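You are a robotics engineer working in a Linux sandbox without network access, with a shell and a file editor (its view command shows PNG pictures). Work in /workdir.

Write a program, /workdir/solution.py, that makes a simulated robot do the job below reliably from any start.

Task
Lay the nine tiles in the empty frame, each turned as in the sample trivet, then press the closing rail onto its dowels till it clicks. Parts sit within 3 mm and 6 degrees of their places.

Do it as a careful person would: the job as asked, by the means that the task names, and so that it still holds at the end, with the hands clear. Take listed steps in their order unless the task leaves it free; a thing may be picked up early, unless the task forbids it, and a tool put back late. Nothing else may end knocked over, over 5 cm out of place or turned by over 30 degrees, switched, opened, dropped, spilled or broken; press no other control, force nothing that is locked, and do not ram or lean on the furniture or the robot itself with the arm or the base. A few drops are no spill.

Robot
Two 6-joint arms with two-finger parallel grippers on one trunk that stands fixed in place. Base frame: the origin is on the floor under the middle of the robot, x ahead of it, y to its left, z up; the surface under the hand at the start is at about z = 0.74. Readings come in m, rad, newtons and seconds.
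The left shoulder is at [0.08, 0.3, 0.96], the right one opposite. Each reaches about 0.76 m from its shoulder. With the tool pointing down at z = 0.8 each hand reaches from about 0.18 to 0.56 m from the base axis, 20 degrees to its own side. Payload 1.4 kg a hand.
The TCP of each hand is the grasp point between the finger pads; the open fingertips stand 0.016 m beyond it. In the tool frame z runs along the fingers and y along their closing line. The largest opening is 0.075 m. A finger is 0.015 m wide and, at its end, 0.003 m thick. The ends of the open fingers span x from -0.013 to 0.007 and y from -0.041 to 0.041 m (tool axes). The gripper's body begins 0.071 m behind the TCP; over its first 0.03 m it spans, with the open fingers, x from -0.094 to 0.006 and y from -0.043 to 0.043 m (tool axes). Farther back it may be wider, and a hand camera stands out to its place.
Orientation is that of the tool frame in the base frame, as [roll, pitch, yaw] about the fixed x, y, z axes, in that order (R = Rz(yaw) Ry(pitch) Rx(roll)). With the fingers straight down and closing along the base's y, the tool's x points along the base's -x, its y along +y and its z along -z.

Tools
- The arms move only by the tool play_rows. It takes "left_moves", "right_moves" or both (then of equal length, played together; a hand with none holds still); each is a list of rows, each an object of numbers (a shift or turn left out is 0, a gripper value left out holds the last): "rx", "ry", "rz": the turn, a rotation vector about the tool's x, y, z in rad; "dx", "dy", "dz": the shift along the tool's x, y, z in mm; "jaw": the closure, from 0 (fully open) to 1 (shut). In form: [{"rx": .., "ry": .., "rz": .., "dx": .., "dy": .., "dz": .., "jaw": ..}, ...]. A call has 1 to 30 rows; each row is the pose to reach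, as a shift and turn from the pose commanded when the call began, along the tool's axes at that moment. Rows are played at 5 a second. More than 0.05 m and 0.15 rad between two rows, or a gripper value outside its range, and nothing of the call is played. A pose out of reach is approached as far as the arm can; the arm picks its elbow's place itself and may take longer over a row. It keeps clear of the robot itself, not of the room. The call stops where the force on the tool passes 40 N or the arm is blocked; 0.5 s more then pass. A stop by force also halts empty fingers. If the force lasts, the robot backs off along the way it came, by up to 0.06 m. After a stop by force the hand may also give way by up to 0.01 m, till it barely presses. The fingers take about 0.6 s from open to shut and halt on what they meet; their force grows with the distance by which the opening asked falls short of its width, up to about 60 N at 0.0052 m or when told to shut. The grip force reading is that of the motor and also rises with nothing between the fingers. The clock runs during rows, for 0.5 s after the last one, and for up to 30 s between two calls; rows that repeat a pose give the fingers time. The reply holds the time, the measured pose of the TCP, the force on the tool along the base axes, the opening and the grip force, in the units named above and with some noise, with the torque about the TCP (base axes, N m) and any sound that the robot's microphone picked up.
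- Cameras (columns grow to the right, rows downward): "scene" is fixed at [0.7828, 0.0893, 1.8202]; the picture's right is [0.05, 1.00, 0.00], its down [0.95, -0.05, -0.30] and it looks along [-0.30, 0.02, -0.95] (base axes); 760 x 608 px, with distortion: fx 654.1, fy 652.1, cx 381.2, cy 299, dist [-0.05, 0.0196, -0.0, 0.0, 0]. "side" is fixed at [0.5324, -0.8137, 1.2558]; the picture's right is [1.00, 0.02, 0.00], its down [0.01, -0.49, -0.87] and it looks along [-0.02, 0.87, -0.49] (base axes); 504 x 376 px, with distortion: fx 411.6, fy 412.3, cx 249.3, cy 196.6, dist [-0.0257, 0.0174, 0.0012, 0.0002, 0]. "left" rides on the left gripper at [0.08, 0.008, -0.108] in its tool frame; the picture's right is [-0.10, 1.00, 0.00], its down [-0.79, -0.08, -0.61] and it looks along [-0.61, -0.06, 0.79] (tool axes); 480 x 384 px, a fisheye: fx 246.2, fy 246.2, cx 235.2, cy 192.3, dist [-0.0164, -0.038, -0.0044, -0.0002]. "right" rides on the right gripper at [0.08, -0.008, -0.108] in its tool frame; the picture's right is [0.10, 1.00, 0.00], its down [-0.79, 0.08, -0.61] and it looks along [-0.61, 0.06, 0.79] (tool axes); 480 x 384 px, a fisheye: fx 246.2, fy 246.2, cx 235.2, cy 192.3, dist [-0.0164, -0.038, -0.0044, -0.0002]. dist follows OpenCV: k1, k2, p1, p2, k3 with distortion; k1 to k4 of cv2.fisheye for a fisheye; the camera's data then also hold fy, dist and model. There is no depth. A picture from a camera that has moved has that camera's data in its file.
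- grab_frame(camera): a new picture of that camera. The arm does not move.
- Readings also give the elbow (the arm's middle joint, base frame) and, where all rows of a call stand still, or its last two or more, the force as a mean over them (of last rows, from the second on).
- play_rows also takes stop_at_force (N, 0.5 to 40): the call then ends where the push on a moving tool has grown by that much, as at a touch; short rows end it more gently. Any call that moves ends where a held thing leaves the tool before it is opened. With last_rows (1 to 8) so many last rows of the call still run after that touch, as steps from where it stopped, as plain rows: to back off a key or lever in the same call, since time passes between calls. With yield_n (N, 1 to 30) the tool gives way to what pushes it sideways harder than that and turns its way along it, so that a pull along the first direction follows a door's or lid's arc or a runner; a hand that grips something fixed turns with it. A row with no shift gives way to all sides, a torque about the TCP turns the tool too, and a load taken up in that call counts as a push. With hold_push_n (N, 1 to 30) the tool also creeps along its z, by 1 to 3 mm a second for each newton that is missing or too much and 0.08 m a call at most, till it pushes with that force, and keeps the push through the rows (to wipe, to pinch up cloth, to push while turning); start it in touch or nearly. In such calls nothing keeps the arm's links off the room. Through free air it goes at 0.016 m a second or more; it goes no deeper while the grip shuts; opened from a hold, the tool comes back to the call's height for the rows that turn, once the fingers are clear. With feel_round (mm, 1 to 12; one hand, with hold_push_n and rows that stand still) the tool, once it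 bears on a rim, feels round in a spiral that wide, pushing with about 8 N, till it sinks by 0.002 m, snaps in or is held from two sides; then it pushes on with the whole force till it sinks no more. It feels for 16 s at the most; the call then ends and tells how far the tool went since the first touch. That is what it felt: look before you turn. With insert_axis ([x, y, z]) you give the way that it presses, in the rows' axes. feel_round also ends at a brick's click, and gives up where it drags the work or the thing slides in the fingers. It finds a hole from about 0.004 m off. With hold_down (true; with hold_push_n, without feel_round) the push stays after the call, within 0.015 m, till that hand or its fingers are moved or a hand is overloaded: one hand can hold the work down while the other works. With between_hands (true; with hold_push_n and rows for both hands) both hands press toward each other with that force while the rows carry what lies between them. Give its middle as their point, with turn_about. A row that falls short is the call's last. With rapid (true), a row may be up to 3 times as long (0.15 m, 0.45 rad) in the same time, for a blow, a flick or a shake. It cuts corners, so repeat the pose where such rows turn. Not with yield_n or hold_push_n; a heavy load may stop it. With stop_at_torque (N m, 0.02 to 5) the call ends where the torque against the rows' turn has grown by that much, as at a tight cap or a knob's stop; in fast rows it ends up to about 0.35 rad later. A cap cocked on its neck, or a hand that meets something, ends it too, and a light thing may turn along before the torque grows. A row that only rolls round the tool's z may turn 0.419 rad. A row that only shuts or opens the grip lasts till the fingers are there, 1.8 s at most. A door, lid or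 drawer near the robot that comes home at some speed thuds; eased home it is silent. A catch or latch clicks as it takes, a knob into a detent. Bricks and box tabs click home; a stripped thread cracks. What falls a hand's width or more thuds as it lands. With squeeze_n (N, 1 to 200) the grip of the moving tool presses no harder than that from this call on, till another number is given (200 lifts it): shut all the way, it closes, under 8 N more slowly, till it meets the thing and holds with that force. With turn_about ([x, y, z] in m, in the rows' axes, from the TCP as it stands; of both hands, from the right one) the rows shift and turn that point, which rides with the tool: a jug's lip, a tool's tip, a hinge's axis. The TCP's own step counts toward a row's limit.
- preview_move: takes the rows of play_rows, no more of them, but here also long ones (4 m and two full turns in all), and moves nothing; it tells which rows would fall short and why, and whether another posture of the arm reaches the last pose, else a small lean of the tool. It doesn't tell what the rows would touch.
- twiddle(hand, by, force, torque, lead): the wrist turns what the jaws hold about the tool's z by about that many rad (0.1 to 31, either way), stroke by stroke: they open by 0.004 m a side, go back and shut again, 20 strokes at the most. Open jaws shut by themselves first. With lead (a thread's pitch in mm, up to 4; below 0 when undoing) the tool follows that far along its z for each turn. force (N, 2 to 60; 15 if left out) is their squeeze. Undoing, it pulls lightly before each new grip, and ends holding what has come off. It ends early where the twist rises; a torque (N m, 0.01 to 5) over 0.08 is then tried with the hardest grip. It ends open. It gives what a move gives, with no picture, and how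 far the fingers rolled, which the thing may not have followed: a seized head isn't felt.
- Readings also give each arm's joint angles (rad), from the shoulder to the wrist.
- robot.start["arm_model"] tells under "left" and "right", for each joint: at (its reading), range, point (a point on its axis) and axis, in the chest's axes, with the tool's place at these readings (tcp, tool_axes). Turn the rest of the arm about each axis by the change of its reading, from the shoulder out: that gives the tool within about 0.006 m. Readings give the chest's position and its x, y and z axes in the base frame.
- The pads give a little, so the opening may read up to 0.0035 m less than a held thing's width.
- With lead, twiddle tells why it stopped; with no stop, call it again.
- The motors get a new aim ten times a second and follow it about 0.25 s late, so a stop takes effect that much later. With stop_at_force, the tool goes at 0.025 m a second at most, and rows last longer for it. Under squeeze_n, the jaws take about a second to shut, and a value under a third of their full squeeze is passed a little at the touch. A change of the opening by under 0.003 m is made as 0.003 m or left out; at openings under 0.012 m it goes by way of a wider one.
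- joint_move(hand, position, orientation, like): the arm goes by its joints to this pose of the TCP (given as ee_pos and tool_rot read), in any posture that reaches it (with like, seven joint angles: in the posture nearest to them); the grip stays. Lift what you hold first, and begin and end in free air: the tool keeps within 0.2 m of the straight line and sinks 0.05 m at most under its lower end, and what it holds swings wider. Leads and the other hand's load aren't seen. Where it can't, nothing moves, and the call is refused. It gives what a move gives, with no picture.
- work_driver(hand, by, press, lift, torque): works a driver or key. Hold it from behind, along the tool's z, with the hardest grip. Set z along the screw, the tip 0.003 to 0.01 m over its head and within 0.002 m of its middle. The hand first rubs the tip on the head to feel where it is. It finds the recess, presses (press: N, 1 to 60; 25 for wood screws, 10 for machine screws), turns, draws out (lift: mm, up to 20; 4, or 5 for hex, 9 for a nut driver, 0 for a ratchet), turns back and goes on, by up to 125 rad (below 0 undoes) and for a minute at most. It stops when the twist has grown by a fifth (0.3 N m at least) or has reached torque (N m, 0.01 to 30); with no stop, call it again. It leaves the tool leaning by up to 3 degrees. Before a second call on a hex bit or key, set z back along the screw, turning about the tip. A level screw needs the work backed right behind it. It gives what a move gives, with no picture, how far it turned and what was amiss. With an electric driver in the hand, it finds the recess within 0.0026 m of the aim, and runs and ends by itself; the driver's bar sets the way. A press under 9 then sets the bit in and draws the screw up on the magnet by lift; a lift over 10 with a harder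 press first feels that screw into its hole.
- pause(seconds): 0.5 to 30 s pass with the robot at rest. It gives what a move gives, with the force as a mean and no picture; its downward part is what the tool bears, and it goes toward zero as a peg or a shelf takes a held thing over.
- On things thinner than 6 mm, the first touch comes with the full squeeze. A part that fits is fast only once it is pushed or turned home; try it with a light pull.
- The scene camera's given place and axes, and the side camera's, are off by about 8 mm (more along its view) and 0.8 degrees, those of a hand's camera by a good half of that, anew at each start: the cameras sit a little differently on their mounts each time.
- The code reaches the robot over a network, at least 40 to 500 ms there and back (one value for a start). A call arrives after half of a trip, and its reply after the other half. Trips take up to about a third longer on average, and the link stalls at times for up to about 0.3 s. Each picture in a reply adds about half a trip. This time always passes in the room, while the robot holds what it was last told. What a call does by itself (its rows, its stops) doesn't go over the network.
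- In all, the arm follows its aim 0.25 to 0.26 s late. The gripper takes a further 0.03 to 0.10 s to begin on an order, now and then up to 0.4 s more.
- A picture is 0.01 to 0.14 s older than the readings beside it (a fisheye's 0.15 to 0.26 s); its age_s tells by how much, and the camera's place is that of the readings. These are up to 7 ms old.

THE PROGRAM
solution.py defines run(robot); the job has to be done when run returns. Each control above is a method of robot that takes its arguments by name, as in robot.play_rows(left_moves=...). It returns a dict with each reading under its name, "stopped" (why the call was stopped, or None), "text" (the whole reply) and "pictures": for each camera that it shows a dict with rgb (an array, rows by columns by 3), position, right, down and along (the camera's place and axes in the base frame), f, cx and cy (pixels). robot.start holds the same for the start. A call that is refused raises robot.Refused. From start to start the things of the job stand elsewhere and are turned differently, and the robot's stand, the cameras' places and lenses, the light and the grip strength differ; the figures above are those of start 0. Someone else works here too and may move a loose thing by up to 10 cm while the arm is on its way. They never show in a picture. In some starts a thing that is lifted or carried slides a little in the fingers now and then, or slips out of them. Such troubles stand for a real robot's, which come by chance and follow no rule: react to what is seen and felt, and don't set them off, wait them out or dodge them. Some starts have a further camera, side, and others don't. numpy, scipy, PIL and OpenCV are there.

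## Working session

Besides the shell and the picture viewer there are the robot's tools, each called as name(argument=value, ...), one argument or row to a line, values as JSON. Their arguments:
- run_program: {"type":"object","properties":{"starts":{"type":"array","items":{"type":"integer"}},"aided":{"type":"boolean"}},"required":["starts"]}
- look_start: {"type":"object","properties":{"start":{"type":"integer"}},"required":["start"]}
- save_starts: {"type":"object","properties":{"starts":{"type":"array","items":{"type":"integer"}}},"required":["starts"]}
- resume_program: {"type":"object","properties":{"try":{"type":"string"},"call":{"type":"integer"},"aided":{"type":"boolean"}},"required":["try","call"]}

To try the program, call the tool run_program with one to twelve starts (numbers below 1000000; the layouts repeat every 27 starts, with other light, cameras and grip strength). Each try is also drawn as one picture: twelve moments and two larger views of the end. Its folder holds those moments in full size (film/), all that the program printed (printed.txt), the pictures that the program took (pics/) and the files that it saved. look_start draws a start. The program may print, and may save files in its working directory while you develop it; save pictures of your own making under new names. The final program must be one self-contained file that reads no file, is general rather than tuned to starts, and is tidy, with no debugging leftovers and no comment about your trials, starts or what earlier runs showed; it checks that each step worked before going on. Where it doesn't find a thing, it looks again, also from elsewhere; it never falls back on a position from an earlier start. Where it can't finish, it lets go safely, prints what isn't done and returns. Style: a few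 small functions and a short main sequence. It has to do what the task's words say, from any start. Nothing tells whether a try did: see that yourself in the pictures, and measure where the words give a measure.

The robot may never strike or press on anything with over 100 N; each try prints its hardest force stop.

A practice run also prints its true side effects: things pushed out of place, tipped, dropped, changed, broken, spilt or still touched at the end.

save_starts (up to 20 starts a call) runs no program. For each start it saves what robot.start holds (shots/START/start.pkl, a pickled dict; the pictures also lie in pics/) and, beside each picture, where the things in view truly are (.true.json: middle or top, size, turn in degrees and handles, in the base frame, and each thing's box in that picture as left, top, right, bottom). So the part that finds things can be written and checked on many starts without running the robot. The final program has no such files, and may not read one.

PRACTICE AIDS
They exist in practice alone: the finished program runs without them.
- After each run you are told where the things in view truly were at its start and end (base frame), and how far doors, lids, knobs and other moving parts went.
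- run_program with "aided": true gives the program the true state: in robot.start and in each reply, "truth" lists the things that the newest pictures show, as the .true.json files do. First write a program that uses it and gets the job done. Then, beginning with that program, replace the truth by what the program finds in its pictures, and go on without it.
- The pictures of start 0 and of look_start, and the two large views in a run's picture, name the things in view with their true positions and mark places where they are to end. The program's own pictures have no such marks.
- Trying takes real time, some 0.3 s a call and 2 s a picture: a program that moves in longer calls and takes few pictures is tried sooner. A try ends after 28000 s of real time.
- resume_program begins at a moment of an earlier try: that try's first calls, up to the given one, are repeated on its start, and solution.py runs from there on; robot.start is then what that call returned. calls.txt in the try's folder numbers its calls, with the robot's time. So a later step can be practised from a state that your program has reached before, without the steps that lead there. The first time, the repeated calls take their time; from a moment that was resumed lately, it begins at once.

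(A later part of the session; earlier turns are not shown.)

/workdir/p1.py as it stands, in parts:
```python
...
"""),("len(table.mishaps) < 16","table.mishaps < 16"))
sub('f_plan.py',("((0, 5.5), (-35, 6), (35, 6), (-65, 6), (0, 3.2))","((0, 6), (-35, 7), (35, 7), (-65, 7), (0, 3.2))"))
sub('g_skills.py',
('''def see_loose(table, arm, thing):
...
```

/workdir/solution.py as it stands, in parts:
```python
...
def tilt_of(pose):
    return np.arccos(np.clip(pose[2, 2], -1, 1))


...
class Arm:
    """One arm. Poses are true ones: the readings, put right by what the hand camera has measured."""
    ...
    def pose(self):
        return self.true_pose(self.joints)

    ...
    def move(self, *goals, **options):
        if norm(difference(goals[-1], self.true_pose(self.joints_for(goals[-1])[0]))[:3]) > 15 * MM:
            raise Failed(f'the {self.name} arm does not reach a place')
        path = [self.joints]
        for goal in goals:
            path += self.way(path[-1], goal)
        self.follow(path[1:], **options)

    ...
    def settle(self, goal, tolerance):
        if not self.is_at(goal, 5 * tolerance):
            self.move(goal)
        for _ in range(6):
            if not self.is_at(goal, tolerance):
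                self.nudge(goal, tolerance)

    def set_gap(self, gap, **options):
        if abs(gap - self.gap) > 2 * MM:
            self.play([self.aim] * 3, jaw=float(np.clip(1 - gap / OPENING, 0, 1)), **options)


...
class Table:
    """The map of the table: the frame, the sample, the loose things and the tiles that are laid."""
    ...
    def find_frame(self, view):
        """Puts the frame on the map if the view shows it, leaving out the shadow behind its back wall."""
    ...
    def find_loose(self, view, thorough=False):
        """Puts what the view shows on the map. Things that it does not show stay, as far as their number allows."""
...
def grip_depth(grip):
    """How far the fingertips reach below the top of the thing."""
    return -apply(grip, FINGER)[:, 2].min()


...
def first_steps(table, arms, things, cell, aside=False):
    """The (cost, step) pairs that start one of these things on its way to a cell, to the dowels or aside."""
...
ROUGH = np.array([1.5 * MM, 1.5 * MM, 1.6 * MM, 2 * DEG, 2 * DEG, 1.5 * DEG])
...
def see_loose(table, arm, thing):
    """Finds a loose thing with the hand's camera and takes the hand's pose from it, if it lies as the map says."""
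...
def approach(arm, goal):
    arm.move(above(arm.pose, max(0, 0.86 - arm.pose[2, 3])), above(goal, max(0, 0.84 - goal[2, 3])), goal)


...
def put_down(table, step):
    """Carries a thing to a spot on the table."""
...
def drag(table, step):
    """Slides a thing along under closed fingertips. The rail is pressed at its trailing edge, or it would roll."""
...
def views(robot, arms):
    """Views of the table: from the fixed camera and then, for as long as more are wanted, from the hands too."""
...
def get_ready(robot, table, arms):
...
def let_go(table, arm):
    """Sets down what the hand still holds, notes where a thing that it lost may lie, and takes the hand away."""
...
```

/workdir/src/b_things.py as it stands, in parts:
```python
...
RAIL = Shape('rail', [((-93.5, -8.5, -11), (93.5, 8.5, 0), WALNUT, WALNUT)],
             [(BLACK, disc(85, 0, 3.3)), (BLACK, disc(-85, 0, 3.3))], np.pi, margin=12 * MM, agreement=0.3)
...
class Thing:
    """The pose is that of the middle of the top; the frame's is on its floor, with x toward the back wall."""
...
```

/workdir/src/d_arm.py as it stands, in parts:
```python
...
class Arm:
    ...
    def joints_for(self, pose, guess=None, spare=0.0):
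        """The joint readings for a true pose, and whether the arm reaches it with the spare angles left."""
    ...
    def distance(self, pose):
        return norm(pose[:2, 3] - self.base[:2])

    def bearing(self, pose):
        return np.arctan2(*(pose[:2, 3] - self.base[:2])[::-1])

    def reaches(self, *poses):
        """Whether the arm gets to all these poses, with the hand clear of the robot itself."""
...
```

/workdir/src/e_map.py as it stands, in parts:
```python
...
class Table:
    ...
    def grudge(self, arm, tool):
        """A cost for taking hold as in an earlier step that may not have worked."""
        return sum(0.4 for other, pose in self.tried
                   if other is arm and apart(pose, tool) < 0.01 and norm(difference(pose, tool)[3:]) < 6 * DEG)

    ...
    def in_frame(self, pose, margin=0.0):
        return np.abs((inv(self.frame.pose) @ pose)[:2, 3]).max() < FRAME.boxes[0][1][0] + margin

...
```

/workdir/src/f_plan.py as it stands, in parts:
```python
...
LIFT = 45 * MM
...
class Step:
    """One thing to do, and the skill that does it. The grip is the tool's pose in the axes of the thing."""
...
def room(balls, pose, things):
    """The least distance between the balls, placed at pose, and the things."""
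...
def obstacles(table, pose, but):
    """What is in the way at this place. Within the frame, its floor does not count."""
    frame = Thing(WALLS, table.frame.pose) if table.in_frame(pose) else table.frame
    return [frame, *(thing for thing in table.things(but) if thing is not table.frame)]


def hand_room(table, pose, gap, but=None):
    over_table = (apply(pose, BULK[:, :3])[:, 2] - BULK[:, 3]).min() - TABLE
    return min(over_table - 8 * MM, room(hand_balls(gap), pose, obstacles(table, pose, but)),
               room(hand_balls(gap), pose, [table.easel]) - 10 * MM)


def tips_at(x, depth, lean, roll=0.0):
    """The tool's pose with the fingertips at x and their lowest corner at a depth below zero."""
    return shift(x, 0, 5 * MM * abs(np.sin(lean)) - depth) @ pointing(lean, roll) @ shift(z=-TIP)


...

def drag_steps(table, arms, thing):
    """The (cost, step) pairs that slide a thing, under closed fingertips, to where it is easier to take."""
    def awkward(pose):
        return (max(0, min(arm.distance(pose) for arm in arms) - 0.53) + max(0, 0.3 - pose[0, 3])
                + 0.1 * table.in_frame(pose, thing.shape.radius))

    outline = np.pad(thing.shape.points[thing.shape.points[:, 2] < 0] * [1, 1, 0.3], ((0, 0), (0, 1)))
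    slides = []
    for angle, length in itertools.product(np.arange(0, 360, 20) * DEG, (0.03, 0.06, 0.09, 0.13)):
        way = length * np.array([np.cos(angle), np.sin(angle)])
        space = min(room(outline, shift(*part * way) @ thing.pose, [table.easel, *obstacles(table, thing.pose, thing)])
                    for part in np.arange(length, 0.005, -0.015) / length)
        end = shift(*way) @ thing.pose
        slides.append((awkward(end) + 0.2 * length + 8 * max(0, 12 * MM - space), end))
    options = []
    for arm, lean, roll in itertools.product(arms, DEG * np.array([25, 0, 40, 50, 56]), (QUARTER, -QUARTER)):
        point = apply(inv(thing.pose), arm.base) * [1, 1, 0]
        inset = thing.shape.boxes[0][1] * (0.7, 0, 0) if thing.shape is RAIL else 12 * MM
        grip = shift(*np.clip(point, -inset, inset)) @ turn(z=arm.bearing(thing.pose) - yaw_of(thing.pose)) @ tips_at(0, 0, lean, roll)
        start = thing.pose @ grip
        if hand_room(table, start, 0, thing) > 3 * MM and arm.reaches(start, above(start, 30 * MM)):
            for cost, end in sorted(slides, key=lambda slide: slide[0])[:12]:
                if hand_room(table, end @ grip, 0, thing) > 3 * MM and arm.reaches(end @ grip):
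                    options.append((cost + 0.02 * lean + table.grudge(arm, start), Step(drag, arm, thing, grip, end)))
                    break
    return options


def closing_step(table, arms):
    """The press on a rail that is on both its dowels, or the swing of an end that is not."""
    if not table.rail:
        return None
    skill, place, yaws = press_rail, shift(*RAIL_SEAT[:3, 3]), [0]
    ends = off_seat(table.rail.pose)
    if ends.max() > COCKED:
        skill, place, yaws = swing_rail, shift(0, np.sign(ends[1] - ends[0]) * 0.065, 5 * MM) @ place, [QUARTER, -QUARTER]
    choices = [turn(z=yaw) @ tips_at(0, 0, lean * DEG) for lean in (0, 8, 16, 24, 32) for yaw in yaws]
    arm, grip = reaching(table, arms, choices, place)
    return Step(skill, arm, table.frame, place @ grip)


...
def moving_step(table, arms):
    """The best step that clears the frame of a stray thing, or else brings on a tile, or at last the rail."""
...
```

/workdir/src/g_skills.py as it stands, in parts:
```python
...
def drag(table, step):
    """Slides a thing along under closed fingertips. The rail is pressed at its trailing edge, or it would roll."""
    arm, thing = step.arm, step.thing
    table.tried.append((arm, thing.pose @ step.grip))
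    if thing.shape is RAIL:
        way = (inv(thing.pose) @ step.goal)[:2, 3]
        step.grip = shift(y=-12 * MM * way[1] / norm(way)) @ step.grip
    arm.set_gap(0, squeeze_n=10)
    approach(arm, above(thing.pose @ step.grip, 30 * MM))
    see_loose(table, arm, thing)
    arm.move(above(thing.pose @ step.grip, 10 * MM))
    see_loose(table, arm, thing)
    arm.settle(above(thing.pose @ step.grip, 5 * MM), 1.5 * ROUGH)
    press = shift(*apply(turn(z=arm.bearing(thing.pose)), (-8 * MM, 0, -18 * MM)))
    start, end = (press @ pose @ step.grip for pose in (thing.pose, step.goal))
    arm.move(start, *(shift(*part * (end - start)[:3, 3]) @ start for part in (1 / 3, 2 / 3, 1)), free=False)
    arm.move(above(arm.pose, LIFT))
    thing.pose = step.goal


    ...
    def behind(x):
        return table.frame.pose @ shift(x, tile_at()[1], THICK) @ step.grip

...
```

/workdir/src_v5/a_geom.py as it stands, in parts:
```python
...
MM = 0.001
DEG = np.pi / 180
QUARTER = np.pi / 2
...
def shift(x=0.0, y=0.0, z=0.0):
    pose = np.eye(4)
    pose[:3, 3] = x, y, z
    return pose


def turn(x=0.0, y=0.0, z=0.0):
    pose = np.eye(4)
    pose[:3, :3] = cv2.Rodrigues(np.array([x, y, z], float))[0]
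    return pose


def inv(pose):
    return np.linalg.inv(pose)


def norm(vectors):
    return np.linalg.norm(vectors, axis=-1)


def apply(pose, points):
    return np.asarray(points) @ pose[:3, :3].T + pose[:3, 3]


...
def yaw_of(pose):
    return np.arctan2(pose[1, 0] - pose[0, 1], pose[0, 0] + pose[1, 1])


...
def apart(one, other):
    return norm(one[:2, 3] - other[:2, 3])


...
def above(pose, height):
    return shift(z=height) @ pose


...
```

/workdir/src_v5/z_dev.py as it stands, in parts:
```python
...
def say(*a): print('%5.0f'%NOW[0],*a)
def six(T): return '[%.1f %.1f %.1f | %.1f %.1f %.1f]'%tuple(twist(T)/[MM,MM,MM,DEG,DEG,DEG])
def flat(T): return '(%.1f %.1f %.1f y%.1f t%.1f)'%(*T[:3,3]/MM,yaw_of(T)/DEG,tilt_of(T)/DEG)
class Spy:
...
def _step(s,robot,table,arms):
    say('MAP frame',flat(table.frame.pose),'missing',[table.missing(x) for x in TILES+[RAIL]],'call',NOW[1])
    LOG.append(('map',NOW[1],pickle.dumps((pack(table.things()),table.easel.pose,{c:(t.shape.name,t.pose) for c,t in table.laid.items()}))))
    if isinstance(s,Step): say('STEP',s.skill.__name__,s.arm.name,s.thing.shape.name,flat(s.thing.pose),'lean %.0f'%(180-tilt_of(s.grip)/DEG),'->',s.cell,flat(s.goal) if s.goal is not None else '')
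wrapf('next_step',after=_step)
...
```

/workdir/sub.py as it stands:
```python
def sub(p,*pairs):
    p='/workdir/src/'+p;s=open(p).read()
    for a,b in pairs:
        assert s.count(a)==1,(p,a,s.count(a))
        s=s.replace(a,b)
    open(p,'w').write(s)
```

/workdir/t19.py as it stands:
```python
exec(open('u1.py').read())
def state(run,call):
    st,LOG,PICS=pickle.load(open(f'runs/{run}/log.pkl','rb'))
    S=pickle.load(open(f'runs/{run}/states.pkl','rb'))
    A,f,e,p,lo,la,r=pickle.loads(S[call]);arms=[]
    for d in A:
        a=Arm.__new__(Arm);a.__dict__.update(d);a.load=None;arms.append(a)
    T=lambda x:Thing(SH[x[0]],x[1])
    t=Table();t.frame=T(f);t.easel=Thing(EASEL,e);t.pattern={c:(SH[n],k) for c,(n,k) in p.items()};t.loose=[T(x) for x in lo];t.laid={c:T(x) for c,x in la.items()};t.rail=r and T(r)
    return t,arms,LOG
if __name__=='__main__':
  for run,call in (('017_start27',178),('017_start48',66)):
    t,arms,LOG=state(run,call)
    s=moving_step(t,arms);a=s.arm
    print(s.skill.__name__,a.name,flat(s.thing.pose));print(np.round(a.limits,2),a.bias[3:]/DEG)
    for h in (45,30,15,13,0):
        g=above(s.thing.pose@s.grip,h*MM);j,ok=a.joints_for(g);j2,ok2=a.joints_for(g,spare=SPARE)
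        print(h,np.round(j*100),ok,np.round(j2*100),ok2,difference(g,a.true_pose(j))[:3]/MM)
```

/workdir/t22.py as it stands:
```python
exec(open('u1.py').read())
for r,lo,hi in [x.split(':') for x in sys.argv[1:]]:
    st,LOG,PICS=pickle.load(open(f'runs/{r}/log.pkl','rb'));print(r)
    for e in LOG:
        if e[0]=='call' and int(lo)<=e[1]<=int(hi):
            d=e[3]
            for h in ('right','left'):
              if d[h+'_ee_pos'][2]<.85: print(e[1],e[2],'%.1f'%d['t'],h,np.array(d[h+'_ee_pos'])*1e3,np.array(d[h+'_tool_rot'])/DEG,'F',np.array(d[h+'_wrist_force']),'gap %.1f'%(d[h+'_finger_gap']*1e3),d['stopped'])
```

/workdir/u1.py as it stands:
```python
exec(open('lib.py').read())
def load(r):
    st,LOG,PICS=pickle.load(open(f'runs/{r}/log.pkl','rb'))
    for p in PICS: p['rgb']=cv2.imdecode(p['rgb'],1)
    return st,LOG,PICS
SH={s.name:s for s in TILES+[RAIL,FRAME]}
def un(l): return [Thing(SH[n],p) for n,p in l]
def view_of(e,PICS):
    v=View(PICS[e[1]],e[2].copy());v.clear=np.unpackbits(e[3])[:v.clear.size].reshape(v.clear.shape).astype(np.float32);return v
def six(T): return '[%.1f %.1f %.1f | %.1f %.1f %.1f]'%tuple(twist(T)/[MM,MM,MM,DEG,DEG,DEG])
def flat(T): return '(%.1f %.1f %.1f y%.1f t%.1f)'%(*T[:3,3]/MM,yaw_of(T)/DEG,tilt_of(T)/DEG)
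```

```bash
cd /workdir; for s in 21 48 75 17 5; do echo == $s; grep -E "TRUE|DRAG|FAILED|TEXT| rail " runs/021_start$s/printed.txt | head -16 | cut -c1-150; done; timeout 100 python3 t22.py 021_start17:20:48 021_start48:36:62 021_start5:20:44 021_start75:20:44 | cut -c1-130
```

```text
== 21
   42 TRUE start [0.68, -0.173, 0.745] -41.0 [0.187, 0.017, 0.011]
   42 DRAG right (679.1 -186.3 751.0 y-41.1 t0.0) (557.0 -230.7 751.0 y-41.1 t0.0) lean 25
   59     p10 rail ag 0.99 [-5.4 3.8 -6.7 | 2.5 0.1 0.4]
   61     p11 rail ag 0.99 [-1.4 2.8 1.9 | -0.4 0.3 0.4]
   77 TRUE after planned drag [0.652, -0.19, 0.745] -19.0 [0.187, 0.017, 0.011]
   77 DRAG right (650.4 -203.3 751.0 y-19.7 t0.0) (633.5 -250.3 751.0 y-19.7 t0.0)
   88     p13 rail ag 0.98 [0.2 -3.6 1.6 | 0.8 -0.4 -0.5]
   90     p14 rail ag 0.98 [0.5 -0.5 0.1 | -0.3 -0.3 -0.5]
  102 TRUE after cross drag [0.64, -0.229, 0.745] -12.0 [0.187, 0.017, 0.011]
  112     p16 rail ag 0.98 [-3.6 3.9 -1.8 | -0.0 0.6 0.6]
  114     p17 rail ag 1.00 [0.3 1.4 0.2 | 0.8 0.1 0.1]
  127 TRUE before pick [0.639, -0.232, 0.745] -12.0 [0.187, 0.017, 0.011]
  141     p19 rail ag 0.68 NOT FOUND
  141     p20 rail ag 0.95 [1.4 -5.5 1.2 | -0.8 1.7 0.1]
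  143     p21 rail ag 0.94 [0.6 -1.7 -0.2 | 0.4 -0.0 -0.2]
  153     p22 rail ag 0.98 [2.0 0.0 1.9 | 0.4 -1.3 0.1]
== 48
   46 TRUE start [0.68, -0.173, 0.745] -41.0 [0.187, 0.017, 0.011]
   46 DRAG right (681.4 -165.5 751.0 y-40.3 t0.0) (559.3 -209.9 751.0 y-40.3 t0.0) lean 25
   64     p10 rail ag 0.99 [1.2 3.4 -4.3 | 1.6 -0.0 0.8]
   65     p11 rail ag 0.99 [1.9 -0.6 0.8 | 0.6 0.6 0.1]
   80 TRUE after planned drag [0.648, -0.19, 0.745] -17.0 [0.187, 0.017, 0.011]
   80 DRAG right (650.2 -183.1 751.0 y-16.5 t0.0) (636.1 -231.0 751.0 y-16.5 t0.0)
   91     p13 rail ag 1.00 [-2.2 -2.1 0.9 | 0.5 -0.5 -0.4]
   93     p14 rail ag 0.98 [0.3 -0.3 0.3 | -0.5 -0.4 -0.4]
  106 TRUE after cross drag [0.646, -0.22, 0.745] -17.0 [0.187, 0.017, 0.011]
  118     p16 rail ag 1.00 [-1.6 0.3 -0.5 | 0.4 -0.1 0.0]
  119     p17 rail ag 1.00 [-0.3 2.1 -0.3 | -1.1 0.2 0.1]
  123    TEXT 49 ['stopped in row 10 (right hand): the force on the tool passed its limit at 40 N (the readings are from after the stop); the commande
  123 FAILED the right arm stopped: stopped in row 10 (right hand): the force on the tool passed its limit at 40 N (the readings are from after the st
  134 TRUE before pick [0.646, -0.218, 0.745] -17.0 [0.187, 0.017, 0.011]
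  149     p19 rail ag 0.71 NOT FOUND
  149     p20 rail ag 0.95 [3.6 -4.9 2.8 | -0.7 0.3 0.4]
== 75
   48 TRUE start [0.68, -0.173, 0.745] -41.0 [0.187, 0.017, 0.011]
   48 DRAG right (694.0 -169.5 751.0 y-39.7 t0.0) (571.9 -214.0 751.0 y-39.7 t0.0) lean 25
   67     p10 rail ag 1.00 [0.3 -1.9 -4.6 | 0.1 -0.7 -0.6]
   69     p11 rail ag 1.00 [-2.2 1.8 0.1 | 0.9 0.1 0.1]
   86 TRUE after planned drag [0.657, -0.184, 0.748] -18.0 [0.187, 0.017, 0.011]
   86 DRAG right (672.5 -181.1 751.0 y-18.6 t0.0) (656.6 -228.4 751.0 y-18.6 t0.0)
   98     p13 rail ag 0.56 [19.7 5.6 -16.8 | 1.3 0.1 1.2]
  101     p14 rail ag 0.52 [-5.0 -4.2 11.9 | -0.0 0.6 0.3]
  118 TRUE after cross drag [0.632, -0.227, 0.748] -8.0 [0.187, 0.017, 0.011]
  129     p16 rail ag 0.60 [29.6 15.5 -35.4 | 3.4 0.7 2.6]
  129 FAILED the rail does not lie where it was
  142 TRUE before pick [0.632, -0.227, 0.748] -8.0 [0.187, 0.017, 0.011]
  157     p18 rail ag 0.87 [5.6 -2.8 -10.0 | -0.2 -0.0 2.3]
  169 FAILED the rail stood on its edge
  180 TRUE before pick [0.633, -0.219, 0.745] -5.0 [0.187, 0.017, 0.011]
  195     p20 rail ag 0.57 NOT FOUND
== 17
   50 TRUE start [0.665, -0.303, 0.745] -128.0 [0.187, 0.017, 0.011]
   50 DRAG right (668.2 -301.4 751.0 y51.9 t0.0) (578.2 -301.4 751.0 y51.9 t0.0) lean 25
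   67     p10 rail ag 0.98 [-2.8 1.0 -1.7 | -0.4 0.3 -0.0]
   70     p11 rail ag 0.94 [1.8 1.5 -0.9 | 0.1 -0.1 0.1]
   88 TRUE after planned drag [0.57, -0.286, 0.745] -127.0 [0.187, 0.017, 0.011]
   88 DRAG right (572.2 -285.2 751.0 y53.1 t0.0) (612.2 -315.3 751.0 y53.1 t0.0)
   99     p13 rail ag 0.97 [1.6 -0.1 0.1 | 1.6 0.9 0.4]
  101     p14 rail ag 0.94 [-2.5 0.8 -0.7 | 0.3 -0.1 -0.2]
  107    TEXT 38 ['stopped in row 15 (right hand): the force on the tool passed its limit at 40 N (the readings are from after the stop); the commande
  107 FAILED the right arm stopped: stopped in row 15 (right hand): the force on the tool passed its limit at 40 N (the readings are from after the st
  120 TRUE after cross drag [0.57, -0.289, 0.745] -127.0 [0.187, 0.017, 0.011]
  132     p16 rail ag 0.96 [2.7 -2.4 -1.1 | 0.2 -0.3 0.1]
  134     p17 rail ag 0.90 [-2.6 1.0 -0.6 | -0.2 -0.9 -0.4]
  151 TRUE before pick [0.57, -0.289, 0.745] -127.0 [0.187, 0.017, 0.011]
  165     p19 rail ag 0.71 NOT FOUND
  165     p20 rail ag 0.89 [1.4 -2.4 0.8 | -0.2 2.0 0.4]
== 5
   43 TRUE start [0.379, -0.378, 0.745] 73.0 [0.187, 0.017, 0.011]
   43 DRAG right (355.6 -364.9 751.0 y73.6 t0.0) (385.6 -364.9 751.0 y73.6 t0.0) lean 0
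   58     p10 rail ag 0.68 [-1.6 1.2 3.1 | -0.1 -1.0 0.3]
   60     p11 rail ag 0.61 [-1.0 0.1 1.2 | -0.3 -0.5 -0.2]
   72 TRUE after planned drag [0.379, -0.378, 0.745] 73.0 [0.187, 0.017, 0.011]
   72 DRAG right (355.6 -364.9 751.0 y73.6 t0.0) (307.6 -350.7 751.0 y73.6 t0.0)
   85     p13 rail ag 0.66 [-2.2 -0.1 -0.6 | -0.2 0.2 0.3]
   86     p14 rail ag 0.33 [0.7 -0.3 -0.5 | -0.1 -0.1 0.3]
  102 TRUE after cross drag [0.342, -0.365, 0.748] 68.0 [0.187, 0.017, 0.011]
  112     p16 rail ag 0.21 NOT FOUND
  112 FAILED the rail does not lie where it was
  124 TRUE before pick [0.342, -0.365, 0.748] 68.0 [0.187, 0.017, 0.011]
021_start17
22 play_rows 67.4 right [ 629.1 -359.8  814.3] [-150.     0.1  -90.9] F [ 0.6 -0.4  1. ] gap 0.0 None
24 play_rows 70.0 right [ 627.6 -358.9  792. ] [-150.    -0.6  -90.5] F [-0.4 -0.4  1. ] gap 0.0 None
26 play_rows 72.2 right [ 624.5 -357.5  781.3] [-150.9   -0.1  -90.4] F [-4.7 -0.1  1. ] gap 0.0 None
27 play_rows 73.8 right [ 628.3 -358.3  785.4] [-149.8   -1.7  -91.1] F [-3.5  0.2  0.6] gap 0.0 None
28 play_rows 78.2 right [ 543.  -359.3  771.5] [-147.3   -1.1  -90.4] F [ 3.9 -0.5  0.2] gap 0.0 None
29 play_rows 80.3 right [ 540.1 -359.2  812.1] [-148.    -1.3  -90.3] F [-0.8  0.8 -2.6] gap 0.0 None
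33 play_rows 98.6 right [ 556.  -283.3  804.1] [-175.1   -0.1  -88.8] F [0.3 0.  1.6] gap 0.0 None
35 play_rows 101.2 right [ 554.9 -284.7  781.1] [-177.2   -0.1  -88.4] F [-6.5  0.1  1.3] gap 0.0 None
37 play_rows 103.5 right [ 555.1 -285.6  773.5] [-176.7   -0.3  -88.4] F [ 2.8  0.2 -1. ] gap 0.0 None
38 play_rows 107.3 right [ 591.1 -316.5  761.6] [-175.9   -0.4  -88.5] F [8.8 1.2 0.7] gap 0.0 stopped in row 15 (right hand): the
39 play_rows 109.1 right [ 588.4 -316.9  761.2] [-176.5   -0.3  -88.5] F [4.8 1.3 0.8] gap 8.0 None
46 play_rows 132.0 right [ 570.7 -298.2  800.1] [-177.1    0.3  -88.5] F [-1.  -0.6  1.1] gap 0.2 None
48 play_rows 134.4 right [ 571.6 -299.6  776.5] [-177.6    0.5  -88.3] F [-3.3 -0.2  2.4] gap 0.2 None
021_start48
37 play_rows 94.5 right [ 639.7 -172.2  778.2] [-150.4    2.   -76. ] F [2.5 0.8 0.3] gap 0.0 None
38 play_rows 97.3 right [ 633.6 -212.4  772.4] [-146.8    1.   -75.3] F [4.7 2.6 1. ] gap 0.0 None
39 play_rows 99.1 right [ 632.3 -211.   811.1] [-147.7    1.   -75.2] F [ 1.4  0.6 -1.4] gap 0.0 None
43 play_rows 116.9 right [ 634.7 -209.6  800.1] [-151.     1.1  -79.3] F [ 4.6  1.1 -0.8] gap 0.0 None
44 play_rows 117.7 right [ 634.2 -210.5  799.3] [-151.1    1.1  -79.4] F [ 0.  -0.3  1.3] gap 0.0 None
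46 play_rows 119.2 right [ 633.6 -208.   782.6] [-150.8    1.4  -78.9] F [ 0.9 -0.2  1.6] gap 0.0 None
48 play_rows 120.6 right [ 633.  -206.9  774.3] [-150.9    0.7  -79. ] F [-0.4 -0.4  1.6] gap 0.0 None
49 play_rows 123.2 right [ 638.6 -189.3  762.9] [-148.9   -1.5  -80. ] F [ 0.8  0.4 -1. ] gap 0.0 stopped in row 10 (right hand): 
50 play_rows 124.6 right [ 639.7 -189.8  763.8] [-148.8   -1.4  -80. ] F [-0.5 -0.4  1. ] gap 8.2 None
57 play_rows 148.7 right [ 608.4 -203.5  802.7] [178.2  21.8 164.8] F [0.9 0.1 0.5] gap 75.1 None
60 play_rows 150.6 right [ 612.5 -206.   776.3] [178.8  21.8 165.3] F [-11.8  -1.9   0.4] gap 75.1 None
62 play_rows 154.0 right [ 611.  -206.7  772.4] [179.1  21.2 165.5] F [-4.5 -1.6  0.4] gap 42.2 None
021_start5
22 play_rows 58.4 right [ 361.  -391.8  795.1] [ 177.4   -1.6 -106.9] F [-0.1 -0.3  0.8] gap 0.0 None
24 play_rows 60.0 right [ 358.7 -390.6  777.6] [ 177.6   -0.7 -106. ] F [1.  0.2 1.4] gap 0.0 None
26 play_rows 61.4 right [ 358.8 -392.3  774.4] [ 177.4   -0.3 -106.1] F [-0.1  0.9  1.8] gap 0.0 None
27 play_rows 64.2 right [ 354.7 -390.4  756.2] [ 172.2   -1.3 -107. ] F [-6.1 -0.5  5.1] gap 0.0 None
28 play_rows 66.0 right [ 353.8 -389.6  800.7] [ 171.7   -1.2 -107.1] F [-1.2 -0.4 -1.6] gap 0.0 None
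31 play_rows 82.4 right [ 387.5 -382.9  844.7] [-176.6    0.4   76.4] F [-0.5 -0.3 -0.7] gap 0.0 None
32 play_rows 84.6 right [ 390.9 -384.7  799.4] [-177.     0.7   73.6] F [-2.   1.6  1.9] gap 0.0 None
34 play_rows 86.4 right [ 390.4 -383.8  777.4] [-177.     1.1   74.1] F [ 0.7 -0.8  1.9] gap 0.0 None
36 play_rows 88.0 right [ 389.7 -383.8  770.6] [-176.6    1.1   74.2] F [-0.9  0.3  1.5] gap 0.0 None
37 play_rows 91.3 right [ 348.5 -371.3  753.8] [179.8   1.1  74. ] F [ 3.7 -0.5 -0.3] gap 0.0 None
38 play_rows 93.2 right [ 347.6 -370.6  798.7] [179.9   0.9  74.1] F [-0.3  1.  -2.6] gap 0.0 None
42 play_rows 111.5 right [ 333.6 -371.7  798.8] [ 177.7   -0.2 -104.9] F [-0.7  0.2  1.7] gap 0.0 None
44 play_rows 115.9 right [ 333.4 -371.9  798.6] [ 177.6   -0.2 -104.8] F [ 0.  -0.1  1.3] gap 8.0 None
021_start75
22 play_rows 65.5 right [ 635.  -114.8  835.5] [-153.2    0.7  -76.2] F [-1.9 -1.1  1.2] gap 0.0 None
23 play_rows 66.9 right [ 636.3 -116.5  802.9] [-153.1    0.8  -76.3] F [2.2 1.1 1.6] gap 0.0 None
25 play_rows 69.2 right [ 633.1 -114.8  777.4] [-153.     0.5  -76.3] F [ 1.6 -0.2  2. ] gap 0.0 None
27 play_rows 71.2 right [ 633.  -113.6  772.4] [-152.4    1.3  -76.6] F [ 2.8  2.  -0.9] gap 0.0 None
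28 play_rows 76.2 right [ 516.9 -154.   760.5] [-148.7    1.   -76. ] F [ 4.1  1.2 -0.7] gap 0.0 None
29 play_rows 78.2 right [ 515.3 -154.9  802.4] [-149.4    1.   -75.9] F [-1.5 -0.7 -2.9] gap 0.0 None
33 play_rows 97.2 right [ 652.5 -161.2  809.4] [-151.7    0.8  -77.4] F [0.5 0.8 2.6] gap 0.0 None
34 play_rows 98.4 right [ 651.1 -159.9  795.8] [-152.4    0.8  -76.9] F [ 1.2 -0.1  0.7] gap 0.0 None
36 play_rows 101.1 right [ 672.6 -159.7  761.8] [-150.8    2.1  -75.9] F [-8.9 -2.7  2.8] gap 0.0 None
38 play_rows 103.1 right [ 663.3 -163.6  762.4] [-153.3    1.5  -75.5] F [-0.5  1.4 -1.9] gap 0.0 None
39 play_rows 104.5 right [ 663.8 -164.7  764.5] [-153.2    2.   -75.8] F [ 3.8  1.8 -0.9] gap 0.0 None
40 play_rows 108.3 right [ 623.3 -209.8  763.1] [-151.4    2.4  -75. ] F [ 4.5  1.  -0.8] gap 0.0 None
41 play_rows 110.3 right [ 620.5 -209.9  805.9] [-151.8    2.5  -74.9] F [ 1.4  0.3 -2.9] gap 0.0 None
```

```bash
cd /workdir; cat > t36.py <<'E'
exec(open('t19.py').read().split("if __name__")[0])
t,arms,LOG=state('020_start75',498)
rail=Thing(RAIL,shift(.694,-.1695,.751)@turn(z=-39.7*DEG));t.loose=[rail];a=arms[0]
for dx in (0,-.014):
  P=shift(dx)@rail.pose
  for x in (-65,-80):
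    for lean in (20,30,38,44):
        tool=P@tips_at(x*MM,7*MM,lean*DEG)
        print(dx,x,lean,'room %.1f'%(hand_room(t,tool,.027,rail)/MM),a.reaches(tool),a.reaches(above(tool,LIFT)),np.round(a.joints_for(tool)[0]*100),np.round(a.joints_for(above(tool,LIFT))[0]*100))
E
timeout 100 python3 t36.py
```

```text
0 -65 20 room 41.1 False False [ 32. 138.  45.  99. 184.  94.] [ 32. 130.  45. 106. 184.  94.]
0 -65 30 room 38.6 False False [ 36. 139.  45.  95. 200.  95.] [ 36. 131.  45. 102. 200.  95.]
0 -65 38 room 18.3 False False [ 40. 138.  50.  89. 213.  97.] [ 40. 132.  45.  99. 213.  97.]
0 -65 44 room 2.5 True False [ 43. 129.  74.  70. 223.  96.] [ 43. 122.  68.  82. 223.  96.]
0 -80 20 room 41.9 False False [ 34. 138.  45. 101. 184.  96.] [ 34. 129.  45. 109. 184.  96.]
0 -80 30 room 38.4 False False [ 39. 139.  45.  98. 201.  99.] [ 39. 130.  45. 105. 200.  98.]
0 -80 38 room 18.3 False False [ 43. 132.  63.  84. 214. 100.] [ 43. 128.  53.  97. 214. 100.]
0 -80 44 room 2.5 True True [ 46. 125.  81.  68. 224.  99.] [ 46. 118.  75.  80. 224.  99.]
-0.014 -65 20 room 49.3 False False [ 32. 138.  45. 103. 184.  95.] [ 32. 129.  45. 110. 184.  95.]
-0.014 -65 30 room 38.6 False False [ 37. 139.  45.  99. 200.  98.] [ 37. 130.  45. 106. 200.  97.]
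-0.014 -65 38 room 18.3 True False [ 41. 126.  75.  77. 213.  98.] [ 41. 120.  68.  89. 213.  98.]
-0.014 -65 44 room 2.5 True True [ 44. 120.  90.  62. 223.  97.] [ 44. 113.  86.  74. 223.  97.]
-0.014 -80 20 room 51.5 False False [ 35. 138.  45. 105. 185.  98.] [ 35. 129.  45. 112. 185.  98.]
-0.014 -80 30 room 38.4 False False [ 40. 133.  56.  95. 201. 100.] [ 40. 130.  45. 109. 201. 100.]
-0.014 -80 38 room 18.3 True True [ 44. 122.  82.  74. 214. 101.] [ 44. 116.  76.  87. 214. 101.]
-0.014 -80 44 room 2.5 True True [ 47. 118.  95.  62. 224. 101.] [ 47. 111.  91.  73. 224. 101.]
```

```bash
cd /workdir; cat > p2.py <<'E'
from sub import sub
s=open('src/f_plan.py').read();old=s[s.index('def drag_steps'):s.index('def closing_step')]
sub('f_plan.py',(old,'''def slides(table, arms, thing):
    """The (cost, pose) pairs for the places that a thing can slide to, the handiest first."""
    outline = np.pad(thing.shape.points[thing.shape.points[:, 2] < 0] * [1, 1, 0.3], ((0, 0), (0, 1)))
    others, ends = [table.easel, *obstacles(table, thing.pose, thing)], []
    for angle, length in itertools.product(np.arange(0, 360, 20) * DEG, (0.03, 0.06, 0.09, 0.13)):
        way = np.array([np.cos(angle), np.sin(angle)])
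        space = min(room(outline, shift(*far * way) @ thing.pose, others) for far in np.arange(length, 0.005, -0.015))
        end = shift(*length * way) @ thing.pose
        awkward = (max(0, min(arm.distance(end) for arm in arms) - 0.53) + max(0, 0.3 - end[0, 3])
                   + 0.1 * table.in_frame(end, thing.shape.radius))
        ends.append((awkward + 0.2 * length + 8 * max(0, 12 * MM - space), end))
    return sorted(ends, key=lambda slide: slide[0])


def drag_steps(table, arms, thing):
    """The (cost, step) pairs that slide a thing with closed fingertips: a tile by its top, the rail from behind."""
    options, ends = [], slides(table, arms, thing)[:24]
    for arm, lean, roll in itertools.product(arms, DEG * np.array([25, 0, 40, 50, 56]), (QUARTER, -QUARTER)):
        for cost, end in ends:
            way = (inv(thing.pose) @ end)[:2, 3] / apart(thing.pose, end)
            x, y = np.clip(apply(inv(thing.pose), arm.base)[:2], -12 * MM, 12 * MM)
            point = shift(3 * x, -np.sign(way[1]) * 20 * MM) if thing.shape is RAIL else shift(x, y)
            grip = point @ turn(z=arm.bearing(thing.pose) - yaw_of(thing.pose)) @ tips_at(0, 0, lean, roll)
            tools = [thing.pose @ grip, end @ grip]
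            if ((thing.shape is not RAIL or abs(way[1]) > 0.8) and arm.distance(tools[0]) < 0.74
                    and min(hand_room(table, tool, 0, thing) for tool in tools) > 3 * MM
                    and arm.reaches(*tools, above(tools[0], 30 * MM))):
                options.append((cost + 0.02 * lean + table.grudge(arm, tools[0]), Step(drag, arm, thing, grip, end)))
                break
    return options


'''))
sub('g_skills.py',('''    """Slides a thing along under closed fingertips. The rail is pressed at its trailing edge, or it would roll."""
    arm, thing = step.arm, step.thing
    table.tried.append((arm, thing.pose @ step.grip))
    if thing.shape is RAIL:
        way = (inv(thing.pose) @ step.goal)[:2, 3]
        step.grip = shift(y=-12 * MM * way[1] / norm(way)) @ step.grip
''','''    """Slides a thing along with closed fingertips, which press on a tile or hook behind the rail."""
    arm, thing = step.arm, step.thing
    table.tried.append((arm, thing.pose @ step.grip))
'''),('''    press = shift(*apply(turn(z=arm.bearing(thing.pose)), (-8 * MM, 0, -18 * MM)))
''','''    sink = (0, 0, -6 * MM) if thing.shape is RAIL else (-8 * MM, 0, -18 * MM)
    press = shift(*apply(turn(z=arm.bearing(thing.pose)), sink))
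'''))
E
python3 p2.py; cat > t37.py <<'E'
exec(open('t19.py').read().split("if __name__")[0])
t,arms,LOG=state('020_start75',498)
for x,y,yaw in ((.694,-.1695,-39.7),(.70,-.3,80),(.74,-.25,60),(.72,-.3,-30),(.76,-.3,-10),(.70,.3,-70),(.24,-.05,10),(.25,-.3,0),(.22,-.3,90),(.63,-.08,70),(.37,.04,90),(.49,-.07,0)):
    rail=Thing(RAIL,shift(x,y,.751)@turn(z=yaw*DEG));t.loose=[rail];t0=time.time()
    s=moving_step(t,arms)
    print(x,y,yaw,s and (s.skill.__name__,s.arm.name,flat(s.goal),flat(s.grip)),'%.1fs'%(time.time()-t0))
E
timeout 300 python3 t37.py; timeout 250 python3 t9.py 21 5 17 13
```

```text
0.694 -0.1695 -39.7 ('drag', 'right', '(571.8 -214.0 751.0 y-39.7 t0.0)', '(-40.2 14.7 16.6 y141.3 t155.0)') 0.6s
0.7 -0.3 80 ('drag', 'right', '(577.8 -255.5 751.0 y80.0 t0.0)', '(-37.8 -9.9 15.5 y-170.0 t140.0)') 0.6s
0.74 -0.25 60 ('drag', 'right', '(610.0 -250.0 751.0 y60.0 t0.0)', '(-41.8 -11.5 15.5 y-145.8 t140.0)') 0.5s
0.72 -0.3 -30 ('put_down', 'right', '(280.0 0.0 751.0 y90.1 t0.0)', '(-73.0 0.0 9.4 y0.0 t150.0)') 2.9s
0.76 -0.3 -10 ('put_down', 'right', '(280.0 0.0 751.0 y90.1 t0.0)', '(-74.9 0.0 8.7 y0.0 t142.0)') 2.8s
0.7 0.3 -70 ('drag', 'left', '(570.0 300.0 751.0 y-70.0 t0.0)', '(-39.5 10.3 15.5 y-20.0 t140.0)') 0.5s
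0.24 -0.05 10 ('put_down', 'right', '(280.0 0.0 751.0 y0.1 t0.0)', '(35.0 0.0 9.0 y0.0 t180.0)') 2.9s
0.25 -0.3 0 ('put_down', 'right', '(280.0 0.0 751.0 y0.1 t0.0)', '(35.0 0.0 9.0 y0.0 t180.0)') 2.9s
0.22 -0.3 90 None 1.3s
0.63 -0.08 70 ('put_down', 'right', '(280.0 0.0 751.0 y90.1 t0.0)', '(-73.0 0.0 9.4 y0.0 t150.0)') 2.9s
0.37 0.04 90 ('set_rail', 'left', '(-85.0 0.0 11.0 y90.0 t0.0)', '(0.0 -0.0 10.0 y0.0 t180.0)') 0.3s
0.49 -0.07 0 ('set_rail', 'right', '(-85.0 0.0 11.0 y90.0 t0.0)', '(-2.8 0.0 10.6 y0.0 t170.0)') 0.3s
21 23 l*2 r2 l*2 ls2 r*3 lp3 l*2 r*3 ls2 l*2 lp3 l*2 lD4 [728. 277.][598. 277.] l2 l*2 ls2 l*2 lp3 rD2 [ 680. -173.][ 558. -217.] r=1 lP0 8s
5 22 r*3 l2 r*2 rs3 r2 r*2 rp3 r*4 r4 l*3 rs2 r*2 rp3 l2 r*2 l2 r*2 rs2 l*3 rp3 r=0 rP0 15s
17 22 l*2 r1 r*2 rs3 r*2 rp3 r*3 l*2 rs2 l*2 rp3 l*2 r*2 rs2 lD4 [703. 245.][581. 289.] l2 r*2 rp3 r4 l=0 rP0 11s
13 18 l*4 r*2 rs2 r*2 rp3 r*2 r*2 rs2 l*2 rp3 l*3 l*2 rs2 l2 r*2 rp3 r=0 rP0 5s
```

```bash
cd /workdir; cat > x3.py <<'E'
def true_rail(tag):
    for t in TRUTH[0] or []:
        if 'rail' in t['name']: say('TRUE',tag,t['centre'],t['yaw'])
def fresh(robot,table,arms,tag):
    for n,view in enumerate(views(robot,arms)):
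        table.find_frame(view);table.find_loose(view,n>0);true_rail(tag)
        r=[t for t in table.loose if t.shape is RAIL]
        if r: say('FOUND in view',n,flat(r[0].pose));return r[0]
def roll(table,arms,rail):
    s=min(first_steps(table,arms,[rail],None,True),key=lambda o:o[0])[1];arm=s.arm
    arm.set_gap(0,squeeze_n=10);g=above(s.grip,grip_depth(s.grip))
    approach(arm,above(rail.pose@g,.03));see_loose(table,arm,rail)
    y=np.sign(apply(inv(rail.pose),arm.base)[1])
    g=shift(y=y*.005)@g
    arm.settle(above(rail.pose@g,.005),ROUGH)
    arm.move(above(rail.pose@g,-.007),above(rail.pose@shift(y=y*.03)@g,-.007),free=False);arm.move(above(arm.pose,LIFT))
def _run(robot):
    arms,table=[Arm(robot,name) for name in ('right','left')],Table()
    get_ready(robot,table,arms)
    def attempt(f):
        try: f()
        except Failed as e:
            say('FAILED',e)
            for a in arms: let_go(table,a)
    rail=fresh(robot,table,arms,'start')
    o=drag_steps(table,arms,rail)
    if o and rail.pose[0,3]>.55:
        s=min(o,key=lambda o:o[0])[1];say('DRAG',s.arm.name,flat(rail.pose),flat(s.goal),'lean %.0f'%(180-tilt_of(s.grip)/DEG))
        attempt(lambda:drag(table,s));rail=fresh(robot,table,arms,'after planned drag')
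    attempt(lambda:roll(table,arms,rail))
    for i in range(4):
        rail=fresh(robot,table,arms,'before pick')
        s=min(first_steps(table,arms,[rail],None,True),key=lambda o:o[0])[1];say('PICK',s.arm.name,flat(rail.pose),six(s.grip))
        done=[]
        attempt(lambda:(put_down(table,s),done.append(1)))
        if done: break
        table.tried.append((s.arm,s.thing.pose@s.grip))
    fresh(robot,table,arms,'end')
def run(robot):
    try: _run(Spy(robot))
    except Exception: traceback.print_exc()
    finally: pickle.dump((robot.start,LOG,PICS),open('log.pkl','wb'))
E
./build.sh solution.py src/z_dev.py x3.py; python3 -c "import ast;ast.parse(open('solution.py').read())"
```

```text
(no output)
```

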